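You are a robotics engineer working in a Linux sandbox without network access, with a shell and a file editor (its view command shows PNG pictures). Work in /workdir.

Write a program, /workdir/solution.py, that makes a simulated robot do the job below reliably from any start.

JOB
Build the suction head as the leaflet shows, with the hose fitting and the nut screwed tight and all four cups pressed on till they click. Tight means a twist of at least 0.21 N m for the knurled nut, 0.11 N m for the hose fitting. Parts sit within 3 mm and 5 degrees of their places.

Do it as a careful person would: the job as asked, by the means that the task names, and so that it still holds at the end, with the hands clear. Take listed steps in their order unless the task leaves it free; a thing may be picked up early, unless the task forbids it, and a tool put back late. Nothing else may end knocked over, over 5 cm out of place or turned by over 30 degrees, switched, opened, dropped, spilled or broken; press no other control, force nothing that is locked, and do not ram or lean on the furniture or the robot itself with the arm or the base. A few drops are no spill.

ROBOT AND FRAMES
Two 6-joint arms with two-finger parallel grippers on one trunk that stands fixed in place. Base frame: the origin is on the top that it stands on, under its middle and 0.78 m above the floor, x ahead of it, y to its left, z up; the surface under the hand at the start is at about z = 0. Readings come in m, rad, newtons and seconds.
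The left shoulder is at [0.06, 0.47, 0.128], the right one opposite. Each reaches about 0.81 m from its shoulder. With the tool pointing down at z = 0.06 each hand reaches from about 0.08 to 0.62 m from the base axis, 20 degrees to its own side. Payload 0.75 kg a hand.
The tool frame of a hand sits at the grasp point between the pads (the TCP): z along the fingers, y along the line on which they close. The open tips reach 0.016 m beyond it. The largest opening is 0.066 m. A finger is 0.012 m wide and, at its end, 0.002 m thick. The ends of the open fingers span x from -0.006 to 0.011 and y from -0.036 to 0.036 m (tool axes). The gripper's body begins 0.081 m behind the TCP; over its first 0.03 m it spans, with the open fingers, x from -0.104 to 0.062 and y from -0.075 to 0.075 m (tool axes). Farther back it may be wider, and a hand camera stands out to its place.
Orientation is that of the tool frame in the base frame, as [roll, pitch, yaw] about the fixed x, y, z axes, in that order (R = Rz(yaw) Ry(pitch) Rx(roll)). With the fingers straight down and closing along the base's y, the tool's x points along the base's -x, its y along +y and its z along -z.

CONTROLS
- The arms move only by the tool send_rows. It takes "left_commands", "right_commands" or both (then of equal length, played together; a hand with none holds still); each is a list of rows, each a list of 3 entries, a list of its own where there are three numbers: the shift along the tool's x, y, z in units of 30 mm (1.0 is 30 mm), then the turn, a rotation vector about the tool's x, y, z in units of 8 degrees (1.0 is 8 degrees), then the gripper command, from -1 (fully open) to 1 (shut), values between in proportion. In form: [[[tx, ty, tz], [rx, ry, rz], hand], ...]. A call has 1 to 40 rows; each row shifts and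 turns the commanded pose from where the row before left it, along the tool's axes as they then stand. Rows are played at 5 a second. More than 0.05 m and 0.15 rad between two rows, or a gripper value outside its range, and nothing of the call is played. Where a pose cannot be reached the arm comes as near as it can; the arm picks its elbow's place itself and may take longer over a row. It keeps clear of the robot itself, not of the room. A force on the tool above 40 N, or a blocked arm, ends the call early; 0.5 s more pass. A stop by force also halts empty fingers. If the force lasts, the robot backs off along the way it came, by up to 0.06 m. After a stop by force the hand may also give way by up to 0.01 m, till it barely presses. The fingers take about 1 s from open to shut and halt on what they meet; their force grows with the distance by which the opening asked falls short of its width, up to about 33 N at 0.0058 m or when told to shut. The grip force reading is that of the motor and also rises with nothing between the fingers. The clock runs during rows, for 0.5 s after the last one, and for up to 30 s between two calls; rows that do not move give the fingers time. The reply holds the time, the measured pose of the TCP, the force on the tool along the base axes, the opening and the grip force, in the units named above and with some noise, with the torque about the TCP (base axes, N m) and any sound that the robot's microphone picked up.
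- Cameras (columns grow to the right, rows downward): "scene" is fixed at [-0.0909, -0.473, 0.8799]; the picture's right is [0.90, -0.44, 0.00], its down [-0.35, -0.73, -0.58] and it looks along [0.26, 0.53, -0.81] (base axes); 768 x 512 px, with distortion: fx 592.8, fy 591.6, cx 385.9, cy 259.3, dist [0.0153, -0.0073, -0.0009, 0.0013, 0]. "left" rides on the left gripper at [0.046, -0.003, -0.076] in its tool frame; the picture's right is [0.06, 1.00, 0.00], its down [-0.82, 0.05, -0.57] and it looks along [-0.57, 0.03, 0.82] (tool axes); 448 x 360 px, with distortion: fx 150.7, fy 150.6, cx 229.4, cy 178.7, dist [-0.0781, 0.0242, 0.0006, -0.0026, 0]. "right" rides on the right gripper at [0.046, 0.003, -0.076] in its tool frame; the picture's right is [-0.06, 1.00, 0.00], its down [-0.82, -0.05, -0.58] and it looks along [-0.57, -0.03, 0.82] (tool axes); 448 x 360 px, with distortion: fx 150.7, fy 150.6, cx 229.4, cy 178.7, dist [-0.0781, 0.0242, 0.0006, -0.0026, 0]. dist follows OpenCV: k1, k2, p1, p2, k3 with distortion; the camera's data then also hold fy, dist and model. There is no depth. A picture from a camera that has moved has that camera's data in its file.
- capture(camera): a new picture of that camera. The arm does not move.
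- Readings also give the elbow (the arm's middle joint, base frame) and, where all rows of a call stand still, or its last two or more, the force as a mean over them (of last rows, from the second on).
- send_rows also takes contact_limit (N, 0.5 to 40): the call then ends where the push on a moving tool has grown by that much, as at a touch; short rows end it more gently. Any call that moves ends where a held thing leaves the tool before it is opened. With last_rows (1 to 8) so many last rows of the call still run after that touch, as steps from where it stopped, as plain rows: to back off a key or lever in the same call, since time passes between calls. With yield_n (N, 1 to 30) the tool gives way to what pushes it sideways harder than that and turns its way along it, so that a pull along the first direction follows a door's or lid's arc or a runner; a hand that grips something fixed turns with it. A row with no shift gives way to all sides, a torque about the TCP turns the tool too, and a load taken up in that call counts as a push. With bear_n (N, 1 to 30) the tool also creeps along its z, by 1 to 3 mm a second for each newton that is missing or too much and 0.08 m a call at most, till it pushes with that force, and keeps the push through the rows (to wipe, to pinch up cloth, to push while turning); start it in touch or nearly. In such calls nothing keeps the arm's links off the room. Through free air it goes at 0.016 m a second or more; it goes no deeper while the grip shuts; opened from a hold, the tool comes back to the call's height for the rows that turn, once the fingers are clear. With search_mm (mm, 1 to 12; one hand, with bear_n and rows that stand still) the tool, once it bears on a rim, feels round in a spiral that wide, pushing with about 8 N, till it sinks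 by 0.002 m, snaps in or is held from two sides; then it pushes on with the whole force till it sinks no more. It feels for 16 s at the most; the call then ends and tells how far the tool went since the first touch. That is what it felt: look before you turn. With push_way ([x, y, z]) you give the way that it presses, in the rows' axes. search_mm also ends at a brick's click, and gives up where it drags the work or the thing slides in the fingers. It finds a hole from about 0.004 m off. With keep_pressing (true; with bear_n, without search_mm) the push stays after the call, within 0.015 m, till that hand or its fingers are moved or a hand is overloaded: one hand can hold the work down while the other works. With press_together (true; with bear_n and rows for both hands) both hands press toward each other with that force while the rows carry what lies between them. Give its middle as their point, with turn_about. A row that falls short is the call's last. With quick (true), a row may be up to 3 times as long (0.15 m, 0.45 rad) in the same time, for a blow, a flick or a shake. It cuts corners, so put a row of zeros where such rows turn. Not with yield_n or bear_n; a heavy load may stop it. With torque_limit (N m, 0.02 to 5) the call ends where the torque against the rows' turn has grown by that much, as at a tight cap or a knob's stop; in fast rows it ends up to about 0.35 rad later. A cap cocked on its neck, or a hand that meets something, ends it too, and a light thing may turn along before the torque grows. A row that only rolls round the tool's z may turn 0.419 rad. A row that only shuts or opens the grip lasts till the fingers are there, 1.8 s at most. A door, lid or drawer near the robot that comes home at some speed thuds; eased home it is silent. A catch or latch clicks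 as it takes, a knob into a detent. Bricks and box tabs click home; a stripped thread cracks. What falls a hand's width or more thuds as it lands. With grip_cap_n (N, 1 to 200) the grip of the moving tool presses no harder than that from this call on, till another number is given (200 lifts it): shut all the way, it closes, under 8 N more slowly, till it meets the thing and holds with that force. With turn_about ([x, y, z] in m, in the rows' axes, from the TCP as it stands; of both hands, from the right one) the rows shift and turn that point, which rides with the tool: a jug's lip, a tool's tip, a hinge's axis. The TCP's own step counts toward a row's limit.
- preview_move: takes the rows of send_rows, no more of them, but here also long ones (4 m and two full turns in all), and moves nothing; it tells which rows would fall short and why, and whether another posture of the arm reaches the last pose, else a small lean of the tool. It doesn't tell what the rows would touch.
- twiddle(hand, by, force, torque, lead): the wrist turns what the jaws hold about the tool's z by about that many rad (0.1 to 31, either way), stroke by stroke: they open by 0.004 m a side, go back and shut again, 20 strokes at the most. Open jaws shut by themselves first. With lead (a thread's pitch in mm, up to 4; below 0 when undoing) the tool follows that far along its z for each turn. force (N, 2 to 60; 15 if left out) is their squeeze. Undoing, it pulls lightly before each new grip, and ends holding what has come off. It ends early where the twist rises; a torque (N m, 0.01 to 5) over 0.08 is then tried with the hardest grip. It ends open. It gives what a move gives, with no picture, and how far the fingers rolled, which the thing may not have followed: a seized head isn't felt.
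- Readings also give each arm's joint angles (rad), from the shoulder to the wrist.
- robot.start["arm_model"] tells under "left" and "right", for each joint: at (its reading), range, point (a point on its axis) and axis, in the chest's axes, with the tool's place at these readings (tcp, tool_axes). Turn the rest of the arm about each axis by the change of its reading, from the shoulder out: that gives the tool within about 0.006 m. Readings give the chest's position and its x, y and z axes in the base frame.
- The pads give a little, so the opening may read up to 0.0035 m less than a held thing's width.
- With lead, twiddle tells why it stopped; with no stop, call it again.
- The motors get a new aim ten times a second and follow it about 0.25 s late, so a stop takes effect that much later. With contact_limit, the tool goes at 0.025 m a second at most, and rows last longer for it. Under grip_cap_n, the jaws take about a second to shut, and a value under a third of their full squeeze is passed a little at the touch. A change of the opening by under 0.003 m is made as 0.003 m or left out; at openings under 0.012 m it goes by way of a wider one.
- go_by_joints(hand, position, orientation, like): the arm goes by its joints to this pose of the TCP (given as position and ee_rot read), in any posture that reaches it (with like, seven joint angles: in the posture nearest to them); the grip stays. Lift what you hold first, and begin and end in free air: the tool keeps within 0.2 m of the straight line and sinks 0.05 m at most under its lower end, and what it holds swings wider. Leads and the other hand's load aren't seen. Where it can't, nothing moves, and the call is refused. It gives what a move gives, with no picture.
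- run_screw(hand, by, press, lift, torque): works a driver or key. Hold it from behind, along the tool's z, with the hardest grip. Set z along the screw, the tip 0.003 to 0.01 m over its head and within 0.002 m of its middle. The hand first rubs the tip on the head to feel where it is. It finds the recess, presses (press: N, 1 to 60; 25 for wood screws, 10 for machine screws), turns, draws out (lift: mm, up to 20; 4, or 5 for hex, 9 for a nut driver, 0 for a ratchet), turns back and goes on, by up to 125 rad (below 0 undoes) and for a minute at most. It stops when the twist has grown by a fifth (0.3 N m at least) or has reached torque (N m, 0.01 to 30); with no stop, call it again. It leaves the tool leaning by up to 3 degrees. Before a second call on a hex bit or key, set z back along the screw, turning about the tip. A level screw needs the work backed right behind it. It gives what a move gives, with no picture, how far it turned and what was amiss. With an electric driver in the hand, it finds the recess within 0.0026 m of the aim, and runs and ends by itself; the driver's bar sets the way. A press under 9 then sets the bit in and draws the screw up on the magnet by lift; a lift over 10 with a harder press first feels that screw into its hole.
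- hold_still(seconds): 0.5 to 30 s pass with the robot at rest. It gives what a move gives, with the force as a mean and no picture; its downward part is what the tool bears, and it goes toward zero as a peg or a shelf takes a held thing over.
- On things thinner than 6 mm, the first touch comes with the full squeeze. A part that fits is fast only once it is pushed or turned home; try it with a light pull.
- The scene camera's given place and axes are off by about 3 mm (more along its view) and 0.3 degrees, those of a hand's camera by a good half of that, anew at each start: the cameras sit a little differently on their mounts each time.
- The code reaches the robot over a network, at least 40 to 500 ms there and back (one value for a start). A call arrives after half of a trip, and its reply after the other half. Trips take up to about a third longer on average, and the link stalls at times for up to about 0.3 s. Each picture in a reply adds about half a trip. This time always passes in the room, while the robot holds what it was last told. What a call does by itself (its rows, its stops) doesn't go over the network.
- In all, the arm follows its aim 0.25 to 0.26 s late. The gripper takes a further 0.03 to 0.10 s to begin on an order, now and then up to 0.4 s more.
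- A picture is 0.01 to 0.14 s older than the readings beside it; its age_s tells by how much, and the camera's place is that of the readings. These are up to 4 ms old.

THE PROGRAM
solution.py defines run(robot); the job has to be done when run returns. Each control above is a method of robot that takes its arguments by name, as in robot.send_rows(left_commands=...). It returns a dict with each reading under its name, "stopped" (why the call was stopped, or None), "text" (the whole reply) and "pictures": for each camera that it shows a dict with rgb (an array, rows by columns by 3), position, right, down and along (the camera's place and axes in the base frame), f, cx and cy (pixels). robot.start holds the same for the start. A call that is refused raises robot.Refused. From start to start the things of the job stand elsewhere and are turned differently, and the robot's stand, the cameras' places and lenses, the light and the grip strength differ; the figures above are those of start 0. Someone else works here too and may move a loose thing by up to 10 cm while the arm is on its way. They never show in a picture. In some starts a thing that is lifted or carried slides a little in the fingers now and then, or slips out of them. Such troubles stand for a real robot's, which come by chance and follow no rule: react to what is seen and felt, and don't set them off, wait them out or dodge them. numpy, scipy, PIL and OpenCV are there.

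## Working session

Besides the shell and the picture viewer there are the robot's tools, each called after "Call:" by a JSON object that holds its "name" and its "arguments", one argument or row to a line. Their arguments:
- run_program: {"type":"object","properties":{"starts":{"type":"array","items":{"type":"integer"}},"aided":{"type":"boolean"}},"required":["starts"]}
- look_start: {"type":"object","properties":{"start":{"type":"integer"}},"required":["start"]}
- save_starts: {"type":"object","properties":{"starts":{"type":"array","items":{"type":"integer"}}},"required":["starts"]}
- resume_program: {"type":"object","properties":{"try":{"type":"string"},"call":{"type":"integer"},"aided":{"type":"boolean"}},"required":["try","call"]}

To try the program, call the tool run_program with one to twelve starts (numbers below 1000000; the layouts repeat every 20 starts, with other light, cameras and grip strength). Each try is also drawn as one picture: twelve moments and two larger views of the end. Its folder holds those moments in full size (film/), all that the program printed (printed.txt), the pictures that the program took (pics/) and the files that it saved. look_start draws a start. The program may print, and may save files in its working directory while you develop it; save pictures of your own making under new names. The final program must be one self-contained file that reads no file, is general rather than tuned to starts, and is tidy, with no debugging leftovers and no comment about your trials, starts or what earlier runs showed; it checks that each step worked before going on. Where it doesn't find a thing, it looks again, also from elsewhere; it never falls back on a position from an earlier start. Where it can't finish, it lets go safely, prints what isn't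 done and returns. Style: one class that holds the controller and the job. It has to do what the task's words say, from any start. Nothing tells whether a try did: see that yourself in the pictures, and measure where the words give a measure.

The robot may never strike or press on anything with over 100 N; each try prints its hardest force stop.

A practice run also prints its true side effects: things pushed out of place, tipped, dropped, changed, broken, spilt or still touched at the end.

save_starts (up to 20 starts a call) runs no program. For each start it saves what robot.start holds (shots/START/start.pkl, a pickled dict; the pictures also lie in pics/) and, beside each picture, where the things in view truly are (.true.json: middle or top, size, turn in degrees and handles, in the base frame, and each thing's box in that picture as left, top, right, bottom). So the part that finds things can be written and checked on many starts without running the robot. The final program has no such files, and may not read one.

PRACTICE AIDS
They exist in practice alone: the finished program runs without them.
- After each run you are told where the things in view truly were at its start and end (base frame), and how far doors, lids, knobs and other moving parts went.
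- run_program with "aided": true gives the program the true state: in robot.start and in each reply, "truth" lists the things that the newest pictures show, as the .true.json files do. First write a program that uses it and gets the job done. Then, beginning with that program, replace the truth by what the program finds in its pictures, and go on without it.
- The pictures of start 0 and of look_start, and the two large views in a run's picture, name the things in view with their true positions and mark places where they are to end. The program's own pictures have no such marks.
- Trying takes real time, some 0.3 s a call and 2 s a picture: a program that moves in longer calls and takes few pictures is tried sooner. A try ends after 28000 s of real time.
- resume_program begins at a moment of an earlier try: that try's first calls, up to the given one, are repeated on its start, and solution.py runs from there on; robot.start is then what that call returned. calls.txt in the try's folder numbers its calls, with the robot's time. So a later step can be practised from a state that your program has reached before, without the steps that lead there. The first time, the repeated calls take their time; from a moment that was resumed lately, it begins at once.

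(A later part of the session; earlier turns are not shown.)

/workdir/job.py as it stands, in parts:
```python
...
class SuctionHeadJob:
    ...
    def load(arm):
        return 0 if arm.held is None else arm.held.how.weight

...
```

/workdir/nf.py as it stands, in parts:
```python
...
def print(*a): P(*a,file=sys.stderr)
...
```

```bash
cd /workdir; cat src/f_plan.py
```

```text
    # ------------------------------------------------------------ planning grasps

    def grips(self, thing, tilts):
        """Tool poses in a thing's frame: rows by tilt against its axis (and by shift), columns by turn about it."""
        if thing in self.parts:
            poses = pointing(tilts, np.arange(0, 360, 10) * DEG) @ pose(p=-PAD if len(tilts) > 1 else -PAD * EZ)
            return shifted(poses, thing.how.height * EZ)
        poses = pointing(tilts, [0, np.pi]) @ pose(p=-PAD)
        poses[..., 2, 3] = thing.how.height - (poses[..., 2, :3] @ hand_points(0).T).min(-1)
        return np.vstack([shifted(poses, (thing.shape.middle + np.outer([1, -1], shift * EX)) * EX)
                          for shift in (0, -0.025, 0.025)])

    def rate(self, arm, poses, gap, ignore, lift=0.0):
        """The merit of tool poses for taking or leaving a thing; below -5 where they can't be used."""
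        flat = poses.reshape(-1, 4, 4)
        q, comfort = self.comfort(arm, flat)
        comfort = np.minimum(comfort, self.comfort(arm, shifted(flat, 0.05 * EZ))[1])
        merit = np.full(len(flat), -9.0)
        good = np.flatnonzero((comfort > 0.06) & (flat[:, 2, 2] < -0.4))
        if len(good):
            good = good[self.hand_clearance(shifted(flat[good], lift * EZ), gap, ignore) > 0.3 * MM]
        if len(good):
            room = np.min([self.hand_clearance(shifted(flat[good], z * EZ), gap, ignore) for z in (0.006, 0.024, 0.045)], 0)
            merit[good] = (np.minimum(room, 0.008) / 0.008 + 2 * np.minimum(comfort[good], 0.3) - 9 * (room < 1.5 * MM)
                           - 0.8 * (1 + flat[good, 2, 2]) - 0.04 * abs(q[good, 5]) - 0.05 * abs(q[good, 3])
                           - 1.5 * np.tanh(0.7 * self.doubt(flat[good])))
        return merit.reshape(poses.shape[:-2])

    def rate_grips(self, arm, thing, poses):
        return self.rate(arm, poses, thing.how.opening, [thing], (3 if thing in self.slabs else 1.5) * MM)

    def plan(self, thing, goals, tilts):
        """The best way to take a thing and to set it at one of the goals with the same grip.

        All things but the block may arrive turned about their own axis, as far as their shape allows.
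        """
        grips, best = self.grips(thing, tilts), None
        cost = abs(tilts) * (0 if tilts is ALL_TILTS else 0.5)
        if thing in self.slabs:
            cost = np.r_[4 * cost, 4 * cost + 1, 4 * cost + 1]
        for arm in self.arms:
            take = self.rate_grips(arm, thing, self.where(thing) @ grips)
            if thing is self.fitting:
                take -= 0.3 * (np.arange(36) % 6 != 3)
            rows = np.flatnonzero(take.max(1) > -5)
            for goal in goals if len(rows) else ():
                leave = self.rate_grips(arm, thing, goal @ grips[rows])
                merit = (take[rows] - cost[rows, None])[:, :, None] + leave[:, None]
                if thing is self.block:
                    merit -= 9 * (1 - np.eye(2))
                k, first, last = np.unravel_index(merit.argmax(), merit.shape)
                if merit.max() > (best.merit if best else -4):
                    grip = grips[rows[k], first]
                    best = Record(merit=merit.max(), arm=arm, grip=grip, goal=goal @ grips[rows[k], last] @ inv(grip))
        return best

    def plan_if(self, supposed, T, thing, goals, tilts):
        """The plan that there would be if something lay at another pose."""
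        base, supposed.base = supposed.base, inv(self.where(supposed.parent)) @ T
        if supposed.slot is not None:
            supposed.base = moved(supposed.base, -self.x[supposed.slot])
        way = self.plan(thing, goals, tilts)
        supposed.base = base
        return way

    def gap_between(self, part, form, T):
        """How far a part is from a shape at a pose."""
        return distance(form, apply(inv(T) @ self.where(part), part.shape.skin), 0.1).min()

    def loose_parts(self):
        return [part for part in self.parts if not part.lost and part.seat is None]

    def upright(self, part):
        return angle(self.where(part)[:3, 2], EZ) < 8 * DEG

    def free_spots(self, part, near, avoid):
        """Upright poses on the board with room round them, the nearest to a point first; avoid is a shape and its pose."""
        xs, ys = np.meshgrid(np.arange(-0.105, 0.11, 0.015), np.arange(-0.3, 0.31, 0.015))
        poses = self.where(self.board) @ np.array([pose(p=[x, y, self.board_top]) for x, y in zip(xs.flat, ys.flat)])
        points = np.vstack([ring(0, 0, z, r, 12)[:, :3] for z, r in ((7, 14), (7, 28), (18, 28))])
        poses = poses[self.clearance(poses, points, [part]) > 5 * MM]
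        if avoid:
            poses = poses[distance(avoid[0], apply(inv(avoid[1]), poses[:, :3, 3]), 0.1) > 0.05]
        chosen = []
        for T in poses[np.argsort(norm(poses[:, :3, 3] - near))]:
            if all(norm(T[:3, 3] - other[:3, 3]) > 0.04 for other in chosen):
                chosen.append(T)
        return chosen[:16]

    def plan_touch(self, thing, tilts, offset=np.zeros(3)):
        """The best way to set the shut fingertips on a thing's top and to move them on by an offset."""
        T = self.where(thing)
        plumb = apply(T, thing.shape.middle) + np.outer(np.arange(0, 0.04, 0.25 * MM), EZ)
        top = plumb[np.argmax(distance(thing.shape, apply(inv(T), plumb)) > 0)]
        poses = shifted(pointing(tilts, np.arange(0, 360, 30) * DEG) @ pose(p=-FINGERTIP), top).reshape(-1, 4, 4)
        merits = np.array([np.minimum(*(self.rate(arm, at, 0, [thing], 2 * MM) for at in (poses, shifted(poses, offset))))
                           for arm in self.arms])
        side, k = np.unravel_index(merits.argmax(), merits.shape)
        return Record(arm=self.arms[side], grip=inv(T) @ poses[k]) if merits.max() > -5 else None

    def roll_range(self, arm, part):
        """The lowest and highest angle of the last joint to which the open hand can roll without touching anything."""
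        angles = np.arange(-2.7, 2.71, 0.1)
        poses = np.array([shifted(self.where(arm), -EZ * 2 * MM) @ pose(rot(EZ * (a - arm.q[5]))) for a in angles])
        blocked = angles[self.hand_clearance(poses, part.how.opening, [part, self.block, self.plate]) < 5 * MM]
        return max(blocked[blocked < arm.q[5]] + 0.1, default=-2.7), min(blocked[blocked > arm.q[5]] - 0.1, default=2.7)

    # ------------------------------------------------------------ taking and leaving

    def reach_round(self, arm, thing, grip):
        """Brings the open fingers down round a thing, making sure on the way that it is still there."""
        def goal():
            return self.where(thing) @ grip

        self.make_way(arm)
        arm.asked = thing.how.opening
        self.travel(arm, shifted(goal(), EZ * 0.04))
        self.check(arm, thing)
        self.approach(arm, goal, (24, 14))
        self.check(arm, thing)
        error = self.approach(arm, goal, (7, 3, 0))
        self.note('reach', thing.kind, arm.name, 'error', error * 1000)
        self.ease(arm)

    def touch(self, arm, thing, grip):
        """Brings the shut fingertips down on a thing."""
        def goal():
            return self.where(thing) @ grip

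        self.make_way(arm)
        arm.asked = 30 * MM
        self.travel(arm, shifted(goal(), EZ * 0.03))
        self.check(arm, self.block, thing)
        arm.asked = 0
        self.approach(arm, goal, (18, 10, 5, 2))
        self.glide(arm, shifted(goal(), -EZ * 3 * MM))

    def shut(self, arm, thing):
        gap = self.set_jaws(arm, 0, grip_cap_n=thing.how.squeeze)
        if not thing.how.gaps[0] < gap < thing.how.gaps[1]:
            raise RuntimeError(f'the {thing.kind} is not in the fingers ({gap})')

    def take(self, arm, thing, grip):
        """Grips a thing and lifts it. The thin gasket is taken a little deeper at each new attempt."""
        self.reach_round(arm, thing, shifted(grip, -EZ * MM * min(thing.attempts, 2) * (thing is self.gasket)))
        thing.attempts += 1
        self.shut(arm, thing)
        thing.home = self.where(thing)
        self.hand_over(thing, arm)
        arm.held, T = thing, thing.base
        centre = apply(T, thing.how.height * EZ)
        turn = swing(T[:3, 1], T[:3, 1] * EY) if thing in self.slabs else swing(T[:3, 2], T[:3, 2] * [1, 0, 1])
        thing.base = pose(turn, centre * [1, 0, 1]) @ shifted(T, -centre)
        self.note('take', thing.kind, 'gap', arm.gap, 'centred by', centre[1] * 1000)
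        self.view_load(arm)
        self.rise(arm, 0.04)

    def view_load(self, arm, *others):
        """Looks how the held thing lies in the fingers."""
        thing = arm.held
        if thing in self.slabs:
            self.loosen(thing, spread([0.3, 1.5, 0.3], [1.5, 0.2, 1.5]))
            view = self.check(arm, thing, *others)
            T = self.between(arm, thing)
            self.note('   load', thing.kind, T[:3, 3] * 1000, T[:2, 2] / DEG)
            return view
        view = self.check(arm, *others)
        R, T = self.where(arm)[:3, :3], self.where(thing)
        root = np.kron(np.eye(2), R) * spread([0, 4, 0], [2.5, 0.3, 2.5])
        patches = self.patches([view], thing.kind, self.colour_spot(thing), [thing])
        _, share, found = self.match(patches, thing.shape, T, root, (2, 1.5, 1, 0, 0, 0))
        step = step_to(found, T)
        self.note('   load', thing.kind, round(share, 2), 'turn %.1f' % (step[:3] @ R[:, 1] / DEG), step[3:] @ R * 1000)
        return view

    def line_up(self, arm, base, seat, entry):
        """Brings the held thing to just above a pose in another thing's frame. Gives what yields the tool's goal."""
        def goal():
            return self.where(base) @ seat @ inv(self.between(arm, arm.held))

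        over = shifted(goal(), EZ * (entry + 0.022))
        if arm.held in self.slabs and base is self.block:
            side = self.where(base)[:3, 1] * np.sign(self.where(base)[:3, 1] @ (arm.shoulder - over[:3, 3]))
            self.travel(arm, shifted(over, 0.045 * side))
            self.view_load(arm, base, *[stem for stem in self.stems if stem.seat is not None])
        self.travel(arm, over)
        self.view_load(arm, base)
        self.approach(arm, goal, entry / MM + np.array([14, 8]))
        self.view_load(arm, base)
        miss = self.approach(arm, goal, entry / MM + np.array([4.5, 2]))
        self.note('line up', arm.held.kind, miss[:3] / DEG, miss[3:] * 1000)
        return goal

    def sink(self, arm, goal, depth, entry):
        """Lowers the held thing to a height over its goal, shaking it where it sticks. Gives the way that is left."""
        def height():
            return (self.where(arm) - goal())[2, 3]

        stuck = 0
        while height() > depth + MM and stuck < (4 if height() > depth + 3.5 * MM else 1):
            before = height()
            if not stuck:
                self.glide(arm, shifted(goal(), EZ * max(before - 6 * MM, depth - 2 * MM)))
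            if before - height() < 2 * MM and height() > depth + MM:
                on_rim = height() > entry - 3 * MM
                self.shake(arm, shifted(goal(), EZ * height()), min(3 + 2 * stuck, 7), (3 + (0.4 + on_rim) * stuck) * MM)
                error = step_to(shifted(goal(), EZ * min(before, height())), self.where(arm))
                self.correct(arm, error if height() > entry - 3 * MM else error * np.r_[0, 0, 0, EZ])
                self.note('shake', stuck, 'from', before * 1000, 'to', height() * 1000, self.between(self.block, arm.held)[:3, 3] * 1000)
            stuck = 0 if before - height() > 1.5 * MM else stuck + 1
        self.note('sunk', arm.held.kind, height() * 1000, depth * 1000)
        return height() - depth

    def release(self, arm, parent):
        thing = arm.held
        self.ease(arm)
        self.hand_over(thing, parent)
        arm.held = None
        self.set_jaws(arm, thing.how.opening)
        self.rise(arm, 0.04)

    def set_down(self, arm, T):
        """Sets the held thing down on the board."""
        goal = self.line_up(arm, self.board, inv(self.where(self.board)) @ T, 0)
        self.glide(arm, shifted(goal(), -EZ * 2 * MM))
        thing = arm.held
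        self.release(arm, self.board)
        if thing in self.slabs:
            self.loosen(thing, spread(1, 2))

    def move(self, thing, goals, tilts):
        """Takes a thing to the first of some places on the board that it can be taken to. Tells whether it could."""
        for first in range(0, len(goals), 4):
            way = self.plan(thing, goals[first:first + 4], tilts)
            if way:
                self.note('move', thing.kind, way.arm.name, way.merit, angle(way.grip[:3, 2], -EZ) / DEG, way.goal[:3, 3] * 1000)
                self.take(way.arm, thing, way.grip)
                self.set_down(way.arm, way.goal)
                return True
        return False

    def handy_places(self, part, avoid):
        """Poses near the arms: on its side where the part can be stood up from there, and then upside down."""
        spots = [T for arm in self.arms
                 for T in self.free_spots(part, arm.shoulder * [1, 0.5, 0] + 0.26 * EX, avoid)[:2]]
        rated = []
        for spot in spots:
            for yaw, tilt in [(yaw, 90) for yaw in range(0, 360, 45)] + [(0, 180)] * (180 in part.shape.rests):
                T = spot @ pose(rot(EZ * yaw * DEG) @ rot(EY * tilt * DEG)) @ pose(p=-part.shape.middle)
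                T = self.dropped(part.shape, T, [part])
                way = self.plan_if(part, T, part, [spot], TILTS[::3])
                if way or tilt == 180:
                    rated.append(((way.merit if way else -9) - norm(T[:3, 3] - self.where(part)[:3, 3]), T))
        return [T for _, T in sorted(rated, key=lambda item: -item[0])]

    def stand_up(self, part, near, avoid=None):
        """Stands a part up near a point, or puts it where that is easier. Tells whether it could."""
        return (self.move(part, self.free_spots(part, near, avoid), TILTS)
                or self.move(part, self.handy_places(part, avoid), ALL_TILTS))

    def slides(self, thing, tilts):
        """Level offsets by which a thing can slide freely to where it can be taken, the best first."""
        T, ways = self.where(thing), turns(2, np.arange(0, 360, 15) * DEG)[..., 0]
        offsets = ways[:, None] * np.arange(5, 95, 5)[:, None] * MM
        track = shifted(np.tile(T, (offsets.size // 3, 1, 1)), offsets.reshape(-1, 3) + 2.5 * MM * EZ)
        free = self.clearance(track, thing.shape.skin, [thing]).reshape(len(ways), -1) > 0
        offsets = offsets[np.logical_and.accumulate(free, 1)]
        if thing in self.parts:
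            offsets = offsets[norm(offsets) > 0.018][::5]
        grips = T @ self.grips(thing, tilts)
        grips = grips[grips[..., 2, 2] < -0.9]
        if not len(offsets) * len(grips):
            return []
        poses = shifted(np.tile(grips, (len(offsets), 1, 1, 1)), offsets[:, None])
        merit = np.max([self.rate_grips(arm, thing, poses).max(1) for arm in self.arms], 0) - 10 * norm(offsets)
        return [offsets[k] for k in np.argsort(-merit) if merit[k] > -5]

    def make_room(self, thing, goals, tilts):
        """Takes away a part that keeps the hand from a thing, or draws the thing aside. Tells whether it could."""
        T = self.where(thing)
        near = [part for part in self.loose_parts() if part is not thing and self.gap_between(part, thing.shape, T) < 0.05]
        return (any(self.plan_if(part, NOWHERE, thing, goals, tilts) and self.clear_away(part, thing.shape, T) for part in near)
                or thing is not self.block and any(self.drag(thing, offset) for offset in self.slides(thing, tilts))
                or any(self.clear_away(part, thing.shape, T) for part in near))

    def clear_away(self, part, form, T):
        """Takes a part away from a shape at a pose. Tells whether it could."""
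        self.locate(part)
        return self.stand_up(part, self.where(part)[:3, 3], (form, T))

    def drag(self, thing, offset):
        """Draws a thing along what it lies on, with the shut fingertips on its top. Tells whether it could."""
        way = self.plan_touch(thing, SLIGHT_TILTS[::2], offset)
        if way:
            self.note('drag', thing.kind, way.arm.name, offset * 1000)
            self.touch(way.arm, thing, way.grip)
            self.push(way.arm, 3)
            self.nudge(way.arm, np.r_[0, 0, 0, offset + 4 * MM * unit(offset)], 12)
            self.rise(way.arm, 0.04)
            thing.base = shifted(thing.base, offset @ self.where(thing.parent)[:3, :3] * (1 if thing in self.slabs else 0.6))
            if thing in self.slabs:
                self.loosen(thing, spread([1, 1, 5], [6, 6, 1]))
        return bool(way)
```

```bash
cd /workdir; cat src/g_job.py
```

```text
    # ------------------------------------------------------------ the steps of the leaflet

    def assembly(self):
        return [thing for thing in self.things if self.block in (thing, thing.parent)]

    def block_suits(self, T):
        """Whether the block would lie level and firm at a pose, with both arms able to work on it."""
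        corners = apply(inv(self.where(self.board)) @ T, np.array([(x, y, 0) for x in (-95, 130) for y in (-18, 18)]) * MM)
        return (angle(T[:3, 2], EZ) < 1.5 * DEG and (abs(corners[:, :2]) < self.board.shape.high[:2]).all()
                and all(self.plan_if(self.block, T, thing, [T @ pose(p=EZ * thing.how.seat)], SLIGHT_TILTS)
                        for thing in (self.gasket, self.plate) if thing.seat is None))

    def block_places(self):
        """Poses for the block on the board, the best first, each with the loose parts that are in its way."""
        B = self.where(self.board)
        poses = np.array([B @ pose(rot(EZ * yaw * DEG), [x, y - B[1, 3], self.board_top - self.block.shape.low[2]])
                          for x in np.arange(-0.095, 0.011, 0.015) for y in np.arange(-0.1, 0.07, 0.015)
                          for yaw in (-100, -90, -80, 80, 90, 100)])
        poses = poses[self.clearance(poses, self.block.shape.skin + 10 * MM * EZ, self.parts + self.assembly()) > 7 * MM]
        places, now = [], self.where(self.block)
        for T in poses:
            in_way = [part for part in self.loose_parts()
                      if self.gap_between(part, self.block.shape, T) < (0.012 if self.upright(part) else 0.03)]
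            reach = max(norm((T[:3, 3] - arm.shoulder)[:2]) for arm in self.arms)
            places.append((reach + 0.07 * len(in_way) + 0.1 * abs(T[0, 0]) + 2 * max(0, 0.2 - T[0, 3])
                           + 0.02 * angle(T[:3, 0], now[:3, 0]), T, in_way))
        return [place[1:] for place in sorted(places, key=lambda place: place[0])]

    def settle_block(self):
        """Moves the block to a level place between the arms, unless it lies at one."""
        for _ in range(8):
            self.locate(self.block)
            self.note('block at', self.where(self.block)[:3, 3] * 1000, self.where(self.block)[:2, 2] / DEG)
            self.block_ready = self.block_suits(self.where(self.block))
            if self.block_ready:
                return
            places = self.block_places()[:40]
            for T, in_way in places:
                if self.plan(self.block, [T], SLIGHT_TILTS) and self.block_suits(T):
                    if all(self.clear_away(part, self.block.shape, T) for part in in_way):
                        self.move(self.block, [T], SLIGHT_TILTS)
                        break
            else:
                if not self.make_room(self.block, [T for T, _ in places[:8]], SLIGHT_TILTS):
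                    break
        raise RuntimeError('the block has no good place')

    def fetch(self, thing, x):
        """Takes a thing in a grip with which it can be put on the block at x. Gives the arm and the thing's seat."""
        tilts = NO_TILT if thing.how.pitch else SLIGHT_TILTS if thing in self.slabs else TILTS
        for _ in range(6):
            self.locate(thing)
            seat, upright = self.where(self.block) @ pose(p=[x * MM, 0, thing.how.seat]), self.upright(thing)
            way = self.plan(thing, [seat], tilts) if upright or thing.kind not in ('fitting', 'nut', 'cup') else None
            if way:
                self.note('fetch', thing.kind, way.arm.name, way.merit, angle(way.grip[:3, 2], -EZ) / DEG)
                seat = inv(self.where(self.block)) @ way.goal
                self.take(way.arm, thing, way.grip)
                return way.arm, seat
            if thing in self.slabs:
                better = self.block_ready = self.make_room(thing, [seat], tilts)
            else:
                better = (self.stand_up(thing, seat[:3, 3] if upright else (seat + self.where(thing))[:3, 3] / 2)
                          or self.make_room(thing, self.handy_places(thing, None)[:8], ALL_TILTS))
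            if not better:
                break
        raise RuntimeError(f'the {thing.kind} cannot be brought to its place')

    def mount(self, thing, x):
        """Puts a thing in its place on the block; one with a thread is only started on it."""
        arm, seat = self.fetch(thing, x)
        how, thing.aim, thing.turned = thing.how, seat, 0.0
        for _ in range(3):
            goal = self.line_up(arm, self.block, seat, how.entry)
            depth = how.start
            if thing is self.gasket:
                depth = max(0, FINGERTIP[2] - self.between(arm, thing)[2, 3])
            left = self.sink(arm, goal, depth, how.entry)
            if left < how.slack:
                break
            self.note('RETRY', thing.kind, left * 1000)
            self.rise(arm, how.entry - depth - left + 0.02)
            self.shaken(2)
        else:
            raise RuntimeError(f'the {thing.kind} does not go on')
        if how.pitch:
            start = arm.q[5]
            self.roll(arm, min(self.roll_range(arm, thing)[1] - start, 2.5), 0.2, MM, torque_limit=0.1)
            thing.turned = arm.q[5] - start
        self.release(arm, self.block)
        self.shaken(1)
        if thing in self.slabs:
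            self.loosen(thing, spread(1, 2))
        else:
            turn = thing.base[:3, :3]
            thing.base = pose(swing(turn[:, 2], EZ) @ turn, seat[:3, 3] + depth * EZ)
        self.check(arm, thing)
        if thing in self.slabs and not self.is_down(thing):
            raise RuntimeError(f'the {thing.kind} is not down')
        thing.aim, thing.seat = None, seat

    def is_down(self, slab):
        T = self.between(self.block, slab)
        error = T[:3, 3] - slab.how.seat * EZ
        self.note('mounted', slab.kind, T[:2, 2] / DEG, T[1, 0] / DEG, error * 1000)
        return norm(error[:2]) < 6 * MM and abs(error[2]) < 2.5 * MM and max(abs(T[1:3, 0])) < 2 * DEG

    def make_sure(self, thing):
        """Looks closely whether a thing sits at the place to which it was brought."""
        if thing in self.slabs:
            self.put(thing, self.block, thing.aim, spread(1.5, 2.5))
            there = self.inspect(thing)
            sits = there and self.is_down(thing)
        else:
            height = max(0, thing.how.start - thing.turned * thing.how.pitch / (2 * np.pi))
            thing.parent, thing.base, thing.lost = self.block, shifted(thing.aim, height * EZ), False
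            views = self.close_looks(self.nearest_arm(thing), self.colour_spot(thing), [thing])
            sits = there = self.shown(views, thing, spread([1, 1, 20], [1, 1, 1.5]))[1] > 0.24
        self.note('make sure', thing.kind, there, sits)
        thing.aim, thing.seat = None, thing.aim if sits else None
        if not there:
            self.lose(thing)

    def shaken(self, amount):
        """The block and the board may have shifted a little."""
        self.loosen(self.block, amount * spread([0, 0, 0.6], [1.2, 1.2, 0]))
        self.loosen(self.board, amount * spread([0, 0, 0.05], [0.3, 0.3, 0]))

    def tighten(self, part):
        """Runs a started part down its thread, stroke by stroke, and tightens it slowly with the block held down."""
        way = self.plan(part, [self.where(part)], NO_TILT)
        if way is None:
            raise RuntimeError(f'the {part.kind} cannot be reached')
        arm, how, seated, stops = way.arm, part.how, False, 0
        lead = how.pitch / (2 * np.pi)
        self.reach_round(arm, part, shifted(way.grip, 1.5 * MM * EZ))
        lowest = self.where(arm)[2, 3] - (part.base - part.seat)[2, 3]
        low, high = self.roll_range(arm, part)
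        while stops < (1 if part.turned * lead > 0.85 * how.start else 3):
            if part.turned * lead > 2 * how.start:
                part.seat = None
                raise RuntimeError(f'the {part.kind} is not on its thread')
            self.roll(arm, -((arm.q[5] - low) // (60 * DEG)) * 60 * DEG, 0.41)
            self.shut(arm, part)
            start, room = arm.q[5], high - arm.q[5]
            if seated:
                self.push(arm, 12)
                reply = self.roll(arm, min(room, 0.95), 0.025, torque_limit=how.twist)
            else:
                sink = np.clip(self.where(arm)[2, 3] - lowest, 0, room * lead)
                reply = self.roll(arm, room, 0.14, sink, torque_limit=0.07)
            stopped, twist = 'torque grew' in (reply['stopped'] or ''), -arm.base[:3, 2] @ reply[arm.name + '_ft_torque']
            part.turned += max(arm.q[5] - start, 0.1)
            part.base = shifted(part.base, -EZ * min((arm.q[5] - start) * lead, (part.base - part.seat)[2, 3]))
            self.note('stroke', seated, stopped, 'turned %.2f total %.2f twist %.2f' % (arm.q[5] - start, part.turned, twist), 'gap', arm.gap, self.between(self.block, arm)[:3, 3] * 1000)
            if seated and not reply['cut']:
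                self.push(arm, 0, 2)
            self.set_jaws(arm, arm.gap + 12 * MM)
            stops = stops + 1 if seated and stopped else 0
            seated = stopped or seated and abs(twist) > 0.15
        part.fast = True
        turn = self.between(self.block, arm)[:3, :3] @ way.grip[:3, :3].T
        part.base = pose(swing(turn[:, 2], EZ) @ turn, part.seat[:3, 3])
        self.rise(arm, 0.04)
        self.shaken(4)
        self.check(arm, self.block)

    def press(self, cup):
        """Presses a cup on with the shut fingers, harder and harder till it clicks."""
        way = self.plan_touch(cup, NO_TILT)
        if way is None:
            raise RuntimeError('a cup cannot be reached')
        arm = way.arm
        self.touch(arm, cup, way.grip)
        for force in range(14, 50, 5):
            self.sounds.clear()
            reply = self.push(arm, force, 3)
            self.note('press', force, reply[arm.name + '_force'], self.between(self.block, arm)[:3, 3] * 1000)
            if reply['cut'] or any('snap' in sound for sound in self.sounds):
                break
        cup.fast = any('snap' in sound for sound in self.sounds)
        self.push(arm, 0, 2)
        self.rise(arm, 0.03)
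        self.shaken(1)
        if not cup.fast:
            raise RuntimeError('the cup does not click')

    def mount_next(self, parts, side):
        """Mounts the loose part that lies farthest to one side on the free place farthest to that side."""
        def turn(part):
            _, y, z = self.where(part)[:3, 3]
            return side * y + 2 * (z > 0.03) - 9 * part.lost

        free = [x for x in BORES if all(part.seat is None or abs(part.seat[0, 3] / MM - x) > 9 for part in parts)]
        self.mount(max((part for part in parts if part.seat is None), key=turn),
                   max(free, key=lambda x: side * x * self.where(self.block)[1, 0]))

    def press_next(self):
        self.press(min((cup for cup in self.cups if not cup.fast), key=lambda cup: self.where(cup)[1, 3]))

    def find_all(self, attempts=3):
        """Searches for all that is lost, from more places while something is missing."""
        for attempt in range(attempts):
            if any(thing.lost for thing in self.slabs + self.parts):
                views = self.survey(attempt)
                for kind in () if self.board.lost or self.block.lost else ('stem', 'cup', 'nut', 'fitting'):
                    self.search(views, kind)
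        self.surveyed = not any(thing.lost for thing in self.slabs)
        if not self.surveyed:
            raise RuntimeError('the board and the large parts were not all found')

    def draw_back(self):
        """Puts down what a hand holds, lets go, and draws the hands back."""
        for arm in self.arms:
            if arm.held is not None:
                self.put_back(arm)
            if not arm.parked:
                self.set_jaws(arm, min(max(arm.gap + 12 * MM, arm.asked), OPEN))
                if self.where(arm)[2, 3] < 0.16:
                    self.rise(arm, 0.05)
                self.park(arm)

    def put_back(self, arm):
        """Sets the held thing down where it was taken or, failing that, on what is under it."""
        thing = arm.held
        try:
            self.rise(arm, max(0.01, 0.12 - self.where(arm)[2, 3]))
            self.set_down(arm, thing.home)
            thing.aim = None
        except (RuntimeError, self.robot.Refused):
            if arm.held is not None:
                self.nudge(arm, np.r_[0, 0, 0, -EZ * self.where(arm)[2, 3]], 30, contact_limit=12)
                self.release(arm, self.board)
                self.lose(thing)

    def recover(self):
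        """After a trouble: frees the hands, and makes sure again of where things are."""
        self.draw_back()
        self.shaken(4)
        view = self.overview()
        if not self.block.lost and not self.confirm(view, self.block) and not self.inspect(self.block):
            self.lose(self.block)
        if self.block.lost and self.surveyed:
            self.locate(self.block)
        for thing in self.things:
            if thing.aim is not None:
                self.make_sure(thing)
        self.find_all(1)

    def steps_left(self):
        """The steps of the leaflet that are not done, in their order."""
        def loose(*things):
            return any(thing.seat is None for thing in things)

        steps = ((not self.surveyed, 'find the parts', self.find_all),
                 (not self.block_ready, 'lay the block ready', self.settle_block),
                 (loose(self.fitting), 'put in the hose fitting', lambda: self.mount(self.fitting, PORT)),
                 (not self.fitting.fast, 'tighten the hose fitting', lambda: self.tighten(self.fitting)),
                 (loose(self.gasket), 'lay on the gasket', lambda: self.mount(self.gasket, 0)),
                 (loose(*self.stems), 'put in the stems', lambda: self.mount_next(self.stems, -1)),
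                 (loose(self.plate), 'lay on the clamp plate', lambda: self.mount(self.plate, 0)),
                 (loose(self.nut), 'put on the nut', lambda: self.mount(self.nut, 0)),
                 (not self.nut.fast, 'tighten the nut', lambda: self.tighten(self.nut)),
                 (loose(*self.cups), 'put on the cups', lambda: self.mount_next(self.cups, 1)),
                 (not all(cup.fast for cup in self.cups), 'press on the cups', self.press_next))
        return [(name, step) for left, name, step in steps if left]

    def attempt(self, *actions):
        """Runs actions. Gives what went wrong, or None."""
        try:
            for action in actions:
                action()
        except Exception as trouble:
            self.note('TROUBLE', trouble if isinstance(trouble, RuntimeError) else 'CRASH ' + __import__('traceback').format_exc())
            self.bad_poses.append(self.target)
            return str(trouble)
        return None

    def run(self):
        trouble, failures = None, []
        while self.steps_left() and len(failures) < 40:
            name, step = self.steps_left()[0]
            if failures.count(name) > 12:
                break
            self.mark('recover' if trouble else name)
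            trouble = self.attempt(self.recover if trouble else step)
            failures += [name] * bool(trouble)
        for _ in range(3):
            if self.attempt(self.draw_back) is None:
                break
        if self.steps_left():
            print(f'Not done: {", ".join(name for name, _ in self.steps_left())}. Last trouble: {trouble}.')
        else:
            print('The suction head is built.')
```

```bash
cd /workdir; cat lg.py tr.py inj.py full.py wrap.py; ls runs | grep 038; python3 lg.py 038_start108 0 400 | cut -c1-170 | head -120
```

```text
import sys,re
run,a,b=sys.argv[1],int(sys.argv[2]),int(sys.argv[3]); pat=sys.argv[4] if len(sys.argv)>4 else ''
n=0
for l in open(f'/workdir/runs/{run}/log.txt'):
    m=re.match(r'\[(\d+) ',l)
    if m: k=int(m.group(1))
    if a<=k<=b and (re.search(pat,l) if pat else 'seen' not in l):
        n+=1
        if n<=90: print(l.rstrip()[:150])
import sys,glob,re
for d in sorted(glob.glob(f'/workdir/runs/{sys.argv[1]}_start*')):
    out=[];step=''
    for l in open(d+'/log.txt'):
        m=re.match(r'\[(\d+) \d+s\] +(.*)',l)
        if not m: continue
        n,t=m.groups()
        if t.startswith('STEP') and 'recover' not in t: step=t[5:].split(' cpu')[0]
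        if re.match('TROUBLE|RETRY|CRASH|REFUSED',t) or 'crack' in t or 'thud' in t:
            t=t.replace('TROUBLE ','').replace('send_rows ','')[:60]
            if out and out[-1][1]==(step,t): out[-1][2]+=1
            else: out.append([n,(step,t),1])
    print(d.split('/')[-1],'; '.join(f'{n} [{a.split()[-1]}] {b}'+(f' x{c}' if c>1 else '') for n,(a,b),c in out[:14]))
import sys,shutil,traceback,os,re; sys.path.insert(0,'/workdir')
os.environ['OPENBLAS_NUM_THREADS']='1'; os.environ['OMP_NUM_THREADS']='1'
shutil.copy('/workdir/job.py','job_used.py')
import job,wrap,cv2,numpy as np
cv2.setNumThreads(1)
K=int(re.search(r'start(\d+)',os.getcwd()).group(1)); rng=np.random.default_rng(K)
todo=dict(block=1,gasket=1,plate=1); todo[['stem','nut','cup'][K%3]]=1
class Inj(wrap.dev_class(job)):
    def travel(s,arm,T):
        th=arm.held
        if th is not None and todo.get(th.kind,0)>0:
            todo[th.kind]-=1
            if not arm.synced: s.sync(arm)
            path=s.best_route(arm,s.reading_for(arm,T)); f=rng.uniform(.25,.95); k=max(1,int(f*len(path)))
            s.send(arm,[s.command_for(arm,q) for q in path[1:k+1]]); arm.parked=False
            s.note('INJECT',th.kind,f,s.where(th)[:3,3]*1000); arm.held=None
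            s.set_jaws(arm,min(arm.gap+.012,job.OPEN)); s.set_jaws(arm,0); s.lose(th)
            raise RuntimeError(f'the {th.kind} was dropped on purpose')
        return super().travel(arm,T)
def run(robot):
    R=wrap.Proxy(robot); J=Inj(R)
    try: J.run()
    except Exception: R.log('CRASH',traceback.format_exc()); print('CRASH')
    finally: wrap.finish(R)
import sys,shutil,importlib.util,traceback,os; sys.path.insert(0,'/workdir')
os.environ['OPENBLAS_NUM_THREADS']='1'; os.environ['OMP_NUM_THREADS']='1'
shutil.copy('/workdir/job.py','job_used.py')
import job,wrap,cv2
cv2.setNumThreads(1)
def run(robot):
    R=wrap.Proxy(robot); J=wrap.dev_class(job)(R)
    try: J.run()
    except Exception: R.log('CRASH',traceback.format_exc()); print('CRASH')
    finally: wrap.finish(R)
"""dev wrapper: logs calls, snapshots the job state at every picture"""
import sys,os,pickle,time,io,traceback,copy,zlib
sys.path.insert(0,'/workdir')
import numpy as np
np.set_printoptions(precision=1,suppress=True,linewidth=200)
class Proxy:
    def __init__(s,robot,n0=0):
        s._r=robot; s.start=robot.start; s.Refused=robot.Refused; s.n=n0; s.f=open('log.txt','w'); s.calls=[]; s.clock=0; s.last=robot.start; s.truth=None; s.truths={}
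    def log(s,*a):
        print(f'[{s.n} {s.clock:.0f}s]',*a,file=s.f,flush=True)
    def __getattr__(s,k):
        fn=getattr(s._r,k)
        def call(**kw):
            try: r=fn(**kw)
            except s.Refused as e: s.log('REFUSED',k,e); raise
            s.n+=1; s.clock=r.get('clock',s.clock)
            if 'clock' in r: s.last=r
            if r.get('truth'): s.truth=r['truth']; s.truths[s.n]=r['truth']
            s.calls.append((s.n,k,kw,{a:b for a,b in r.items() if a!='pictures'}))
            extra={a:b for a,b in r.items() if a not in s.start and a not in('pictures','taken','truth') and 'mean force' not in a and 'joints allow' not in a and 'allow a turn' not in a and 'stops so far' not in a}
            extra={a:b for a,b in extra.items() if not a.startswith('stopped in')}
            if r.get('stopped') or extra: s.log('  ',k,(r.get('stopped') or '').split(';')[0],extra or '')
            return r
        return call
def dumps(J,job):
    b=io.BytesIO(); p=pickle.Pickler(b); ids={id(v):k for k,v in job.SHAPES.items()}; ids[id(J.robot)]='robot'
    p.persistent_id=lambda o:ids.get(id(o)); p.dump({k:v for k,v in J.__dict__.items() if k not in('views',)}); return b.getvalue()
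def loads(data,job,J,robot=None):
    u=pickle.Unpickler(io.BytesIO(data)); u.persistent_load=lambda k:robot if k=='robot' else job.SHAPES[k]
    J.__dict__.update(u.load()); J.views=[]; return J
def snapshot(J,job,name):
    os.makedirs('st',exist_ok=True); open(f'st/{name}.pkl','wb').write(zlib.compress(dumps(J,job),1))
def restore(path,job,cls=None,robot=None):
    return loads(zlib.decompress(open(path,'rb').read()),job,object.__new__(cls or job.SuctionHeadJob),robot)
def dev_class(job):
    class Dev(job.SuctionHeadJob):
        def snap(s,camera):
            snapshot(s,job,'%03d_%s'%(s.robot.n+1,camera.name)); return super().snap(camera)
        def note(s,*a): s.robot.log(*[round(float(x),2) if isinstance(x,(float,np.floating)) and abs(x)>.1 else x for x in a])
        def mark(s,name):
            s.read(s.robot.hold_still(seconds=.5)); snapshot(s,job,'step%03d'%s.robot.n); s.robot.log('STEP',name,'cpu',round(time.process_time()))
        def view_load(s,arm,*others):
            v=super().view_load(arm,*others); t=s.robot.truth
            if t and arm.held is not None:
                th=arm.held; c=job.apply(s.where(th),(th.shape.low+th.shape.high)/2)
                name=dict(stem='cup stem',cup='bellows cup',nut='knurled nut',fitting='hose fitting',gasket='fibre gasket',plate='clamp plate',block='manifold block')[th.kind]
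                cand=[x for x in t if x['name']==name]
                if cand:
                    x=min(cand,key=lambda x:np.linalg.norm(x['centre']-c)); R=s.where(arm)[:3,:3]
                    b=[y for y in t if y['name']=='suction kit board']
                    d0=np.array(b[0]['centre'])-job.apply(s.where(s.board),np.array([0,0,.0115])) if b else 0
                    s.robot.log('   truth',th.kind,((x['centre']-c-d0)@R*1000).round(1),'tilt',x['tilt'],'est',round(job.angle(s.where(th)[:3,2],job.EZ)/job.DEG))
            return v
    return Dev
def finish(R):
    pickle.dump((R.start,R.calls),open('calls.pkl','wb')); pickle.dump(R.truths,open('truths.pkl','wb')); R.log('cpu',round(time.process_time()))
038_start100
038_start101
038_start103
038_start105
038_start107
038_start108
038_start110
038_start116
038_start118
[1 1s] STEP find the parts cpu 0
[6 9s] seek board scene 0.72 [300.2 -67.4  -0. ]
[6 9s] seek gasket scene 0.64 [375.6  59.1  14. ]
[6 9s] seek plate scene 0.29 [    0.     0. -1000.]
[6 9s] seek block scene 0.68 [228.2 119.1  32.4]
[8 14s] seek plate left 0.59 [171.  161.3  14. ]
[28 50s] spot stem [311.6 -90.2  34. ] 0.68 123 0.26 0
[28 50s] spot stem [383.9 194.8  34. ] 0.54 101 0.23 0
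[28 50s] spot stem [243.8 239.4  34. ] 0.48 159 0.27 0
[28 50s] spot stem [366.8 288.9  22. ] 0.45 115 0.34 101
[28 50s] spot stem [402.1 207.4  12. ] 0.33 32 0.18 90
[28 50s] spot stem [ 325.9 -139.    12. ] 0.21 -88 0.06 95
[28 50s] spot stem [361.6 219.5  50. ] 0.21 -76 0.04 93
[28 50s] spot cup [189.6   0.5  34. ] 0.8 186 0.34 29
[28 50s] spot cup [ 400.3 -361.3   22. ] 0.7 184 0.33 0
[28 50s] spot cup [ 328.3 -327.    22. ] 0.7 199 0.32 0
[28 50s] spot cup [ 327.7 -389.2   12. ] 0.69 197 0.41 0
[28 50s] spot cup [515.9  40.   12. ] 0.25 0 -0.2 96
[28 50s] spot cup [502.7  50.1  12. ] 0.24 0 -0.2 95
[28 50s] spot cup [496.5  76.8  12. ] 0.24 0 -0.2 95
[28 50s] spot nut [307.3 146.9  22. ] 0.38 133 0.33 18
[28 50s] spot nut [  60.6 -289.5   34. ] 0.32 -1 0.14 31
[28 50s] spot nut [417.  141.5  12. ] 0.31 29 0.2 24
[28 50s] spot nut [ 105.2 -468.3   34. ] 0.27 0 -0.16 0
[28 50s] spot fitting [341.9  56.4  22. ] 1.12 32 0.18 57
[28 50s] spot fitting [349.8 129.   12. ] 1.05 -20 0.13 41
[28 50s] spot fitting [347.7  -4.1  12. ] 0.98 -38 0.1 59
[28 50s] spot fitting [347.8 -20.5  12. ] 0.92 -16 0.13 48
[29 68s] STEP lay the block ready cpu 21
[33 74s]    refit block 131.0 0.24
[35 78s] seek block scene 0.64 [233.9 155.3  33.6]
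[61 123s]    refit block 109.0 0.12
[63 127s] seek block scene 0.66 [232.9 154.3  34.1]
[89 172s]    refit block 120.0 0.16
[91 176s] seek block scene 0.67 [234.4 118.2  32. ]
[117 224s]    refit block 137.0 0.22
[119 228s] seek block scene 0.62 [232.6 153.6  34.3]
[145 272s]    refit block 149.0 0.17
[147 276s] seek block scene 0.65 [232.8 153.5  34.3]
[173 322s]    refit block 148.0 0.15
[175 326s] seek block scene 0.7 [233.6 117.5  32.5]
[197 367s] TROUBLE the block was not found
[198 368s] STEP recover cpu 37
[200 371s] STEP lay the block ready cpu 38
[204 377s]    refit block 133.0 0.2
[206 381s] seek block scene 0.63 [231.4 153.2  34.7]
[232 425s]    refit block 156.0 0.26
[234 429s] seek block scene 0.68 [233.2 117.9  32.5]
[260 475s]    refit block 132.0 0.19
[262 479s] seek block scene 0.66 [231.9 153.3  34.8]
[288 526s]    refit block 137.0 0.2
[290 530s] seek block scene 0.62 [232.5 153.9  34.3]
[316 574s]    refit block 108.0 0.16
[318 579s] seek block scene 0.68 [233.9 118.1  32.5]
[344 624s]    refit block 133.0 0.2
[346 629s] seek block scene 0.62 [232.7 153.9  34.1]
[368 670s] TROUBLE the block was not found
[369 672s] STEP recover cpu 54
[371 674s] STEP lay the block ready cpu 54
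[375 680s]    refit block 112.0 0.13
[377 684s] seek block scene 0.71 [234.8 118.6  31.9]
```

```bash
cd /workdir; cat ov.py vw.py; ls runs/038_start108/pics | head -8; python3 lg.py 038_start108 0 34 seen | head -30; python3 ov.py 038_start108 6 31 33
```

```text
"""ov.py RUN n1 n2 ... : pictures with the fitted model drawn on"""
import sys,vw,job,cv2,numpy as np
from job import *
run=sys.argv[1]; ims=[]
for n in map(int,sys.argv[2:]):
    nxt=[m for m,f,p in vw.pairs(run) if m>=n][0]
    J,V=vw.views(run,nxt,nxt); v=V[0]; k=530/v.image.shape[1]*1.0
    for t in J.slabs:
        if not t.lost and t is not J.board and v.scores[t][0]>=30 and v.scores[t][1]<=.5: J.confirm(v,t)
    im=cv2.resize((v.image[...,::-1]**.8*255).astype(np.uint8),None,fx=k,fy=k,interpolation=cv2.INTER_CUBIC); C=J.where(v.camera)
    for t in J.slabs+J.parts:
        if t.lost: continue
        T=J.where(t); pts=outline(t.shape,apply(inv(T),C[:3,3]))[0][::2] if t in J.parts else J.edges_of(v,t)[:,:3]
        pts=apply(T,pts); pts=pts[J.visible(v,t,pts)] if len(pts) else pts
        for q in project(v.lens,apply(inv(C),pts)): cv2.circle(im,tuple(int(x) for x in (q+.5)*k),1,dict(block=(255,0,255),gasket=(0,255,255),plate=(255,128,0),board=(0,255,0)).get(t.kind,(255,255,0)),-1)
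    cv2.putText(im,f'{nxt} '+' '.join(f'{t.kind[:3]} {c}:{s:.2f}' for t,(c,s) in v.scores.items()),(3,14),0,.45,(0,255,0),1)
    im=im[:int(os.environ.get('H',300))] if (os:=__import__('os')) else im
    ims.append(np.pad(im,((0,0),(0,530-im.shape[1]),(0,0))))
while len(ims)%3: ims.append(ims[0]*0)
cv2.imwrite('v/ov.png',np.vstack([np.hstack(ims[i:i+3]) for i in range(0,len(ims),3)]))
import sys,glob,re,job,wrap,numpy as np,os
from job import *
np.set_printoptions(precision=2,suppress=True,linewidth=200)
def pairs(run):
    pics=[p for p in sorted(glob.glob(f'runs/{run}/pics/*.png'),key=lambda p:int(os.path.basename(p).split('_')[0])) if '/000_' not in p]
    st=sorted(glob.glob(f'runs/{run}/st/[0-9]*_*.pkl'),key=lambda p:int(os.path.basename(p).split('_')[0]))
    return [(int(os.path.basename(f).split('_')[0]),f,p) for f,p in zip(st,pics)]
def views(run,a,b):
    """replays observe() for pictures a..b; gives the last state and the views"""
    out=[]
    for n,f,p in pairs(run):
        if not a<=n<=b: continue
        cam=re.search(r'_(\w+)\.pkl',os.path.basename(f)).group(1); assert cam in p,(f,p)
        J=wrap.restore(f,job); c=J.scene if cam=='scene' else [x for x in J.arms if x.name==cam][0].camera
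        v=J.make_view(c,cv2.imread(p)[...,::-1].copy()); v=J.observe(c,J.seek_slabs(v)); v.n=n; out.append(v)
    return J,out
def crop(J,v,point,half=30,k=4,kind=None,things=()):
    C=J.where(J.board)@v.eye; loc=apply(inv(C),point); px=project(v.lens,loc)
    if loc[2]<.02 or not within(v.free,px[None])[0]: return None
    im=(v.image[...,::-1]*255).astype(np.uint8); M=np.array([[k,0,k*(half-px[0])],[0,k,k*(half-px[1])]],float)
    out=cv2.warpAffine(im,M,(2*half*k,2*half*k),flags=cv2.INTER_CUBIC)
    for t in things:
        T=J.where(t) if not isinstance(t,tuple) else t[1]; f=t.shape if not isinstance(t,tuple) else t[0]
        pts=outline(f,apply(inv(T),C[:3,3]))[0] if hasattr(f,'profile') else f.edges[:,:3]
        for q in project(v.lens,apply(inv(C)@T,pts)): cv2.circle(out,tuple(int(x) for x in M@[*q,1]),1,(255,0,255),-1)
    cv2.putText(out,str(v.n),(3,14),0,.5,(0,255,0),1)
    if kind:
        l=cv2.warpAffine((likeness(v.image,v.wood,kind)*255).astype(np.uint8),M,out.shape[:2]); out=np.vstack([out,cv2.cvtColor(l,8)])
    return out
def row(ims,n=8):
    ims=[i for i in ims if i is not None][:n]; return np.hstack(ims+[ims[0]*0]*(n-len(ims)))
000_left.json
000_left.png
000_right.json
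000_right.png
000_scene.json
000_scene.png
007_scene.json
007_scene.png
[6 9s]    seen board 105:0.94 block 201:0.55 gasket 84:0.98 plate 0:0.00
[8 14s]    seen board 96:0.67 block 182:0.41 gasket 65:0.63 plate 194:0.58
[10 17s]    seen board 89:0.50 block 182:0.19 gasket 66:0.24 plate 0:0.00
[12 20s]    seen board 117:0.55 block 70:0.08 gasket 131:0.53 plate 0:0.00
[14 22s]    seen board 166:0.25 block 170:0.24 gasket 89:0.64 plate 178:0.57
[16 27s]    seen board 125:0.32 block 136:0.23 gasket 84:0.27 plate 76:0.06
[19 33s]    seen board 107:0.55 block 0:0.00 gasket 0:0.00 plate 0:0.00
[21 36s]    seen board 46:0.88 block 0:0.00 gasket 0:0.00 plate 0:0.00
[23 38s]    seen board 98:0.68 block 59:0.29 gasket 116:0.63 plate 134:0.36
[25 41s]    seen board 118:0.41 block 9:0.33 gasket 76:0.50 plate 136:0.29
[27 46s]    seen board 131:0.34 block 119:0.39 gasket 104:0.61 plate 155:0.23
[31 71s]    seen board 97:0.39 block 151:0.10 gasket 137:0.21 plate 57:0.36
[33 74s]    seen board 78:0.28 block 137:0.21 gasket 68:0.60 plate 69:0.11
```

View /workdir/v/ov.png

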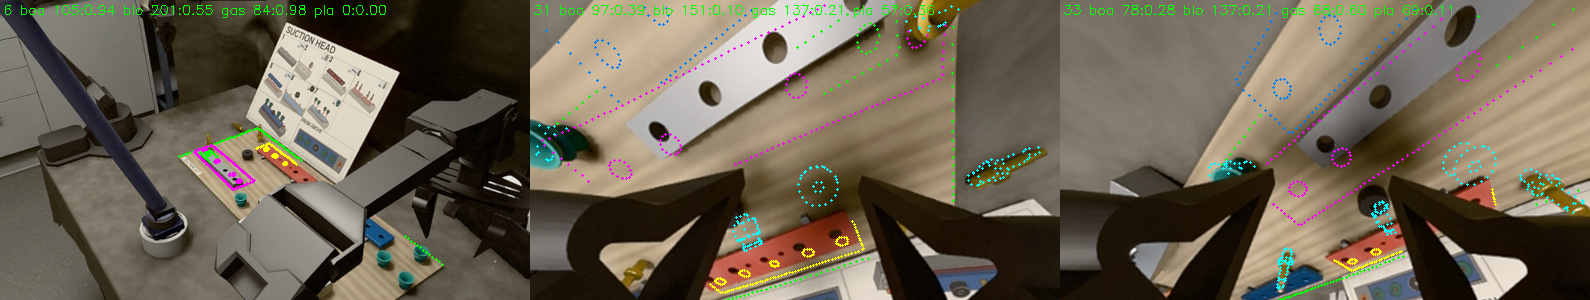

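```bash
cd /workdir; ls runs/038_start108 | head -20; python3 - <<'E'
import json,glob
for x in json.load(open(glob.glob('shots/8/pics/*scene.true.json')[0])) if glob.glob('shots/8/pics/*scene.true.json') else []:
    print(x)
E
ls shots/8 shots/8/pics; python3 lg.py 034_start88 0 30 'seek'
```

```text
calls.pkl
calls.txt
film
film.png
job_used.py
log.txt
pics
printed.txt
solution.py
st
truths.pkl
time_s
things
shots/8:
pics
start.pkl

shots/8/pics:
000_left.json
000_left.png
000_left.true.json
000_right.json
000_right.png
000_right.true.json
000_scene.json
000_scene.png
000_scene.true.json
[6 8s] seek board scene 0.8 [299.3 -68.    0. ]
[6 8s] seek gasket scene 0.93 [374.4  58.2  14. ]
[6 8s] seek plate scene 0.86 [ 375.9 -192.1   14. ]
[6 8s] seek block scene 0.83 [ 165.3 -179.4   37.4]
```

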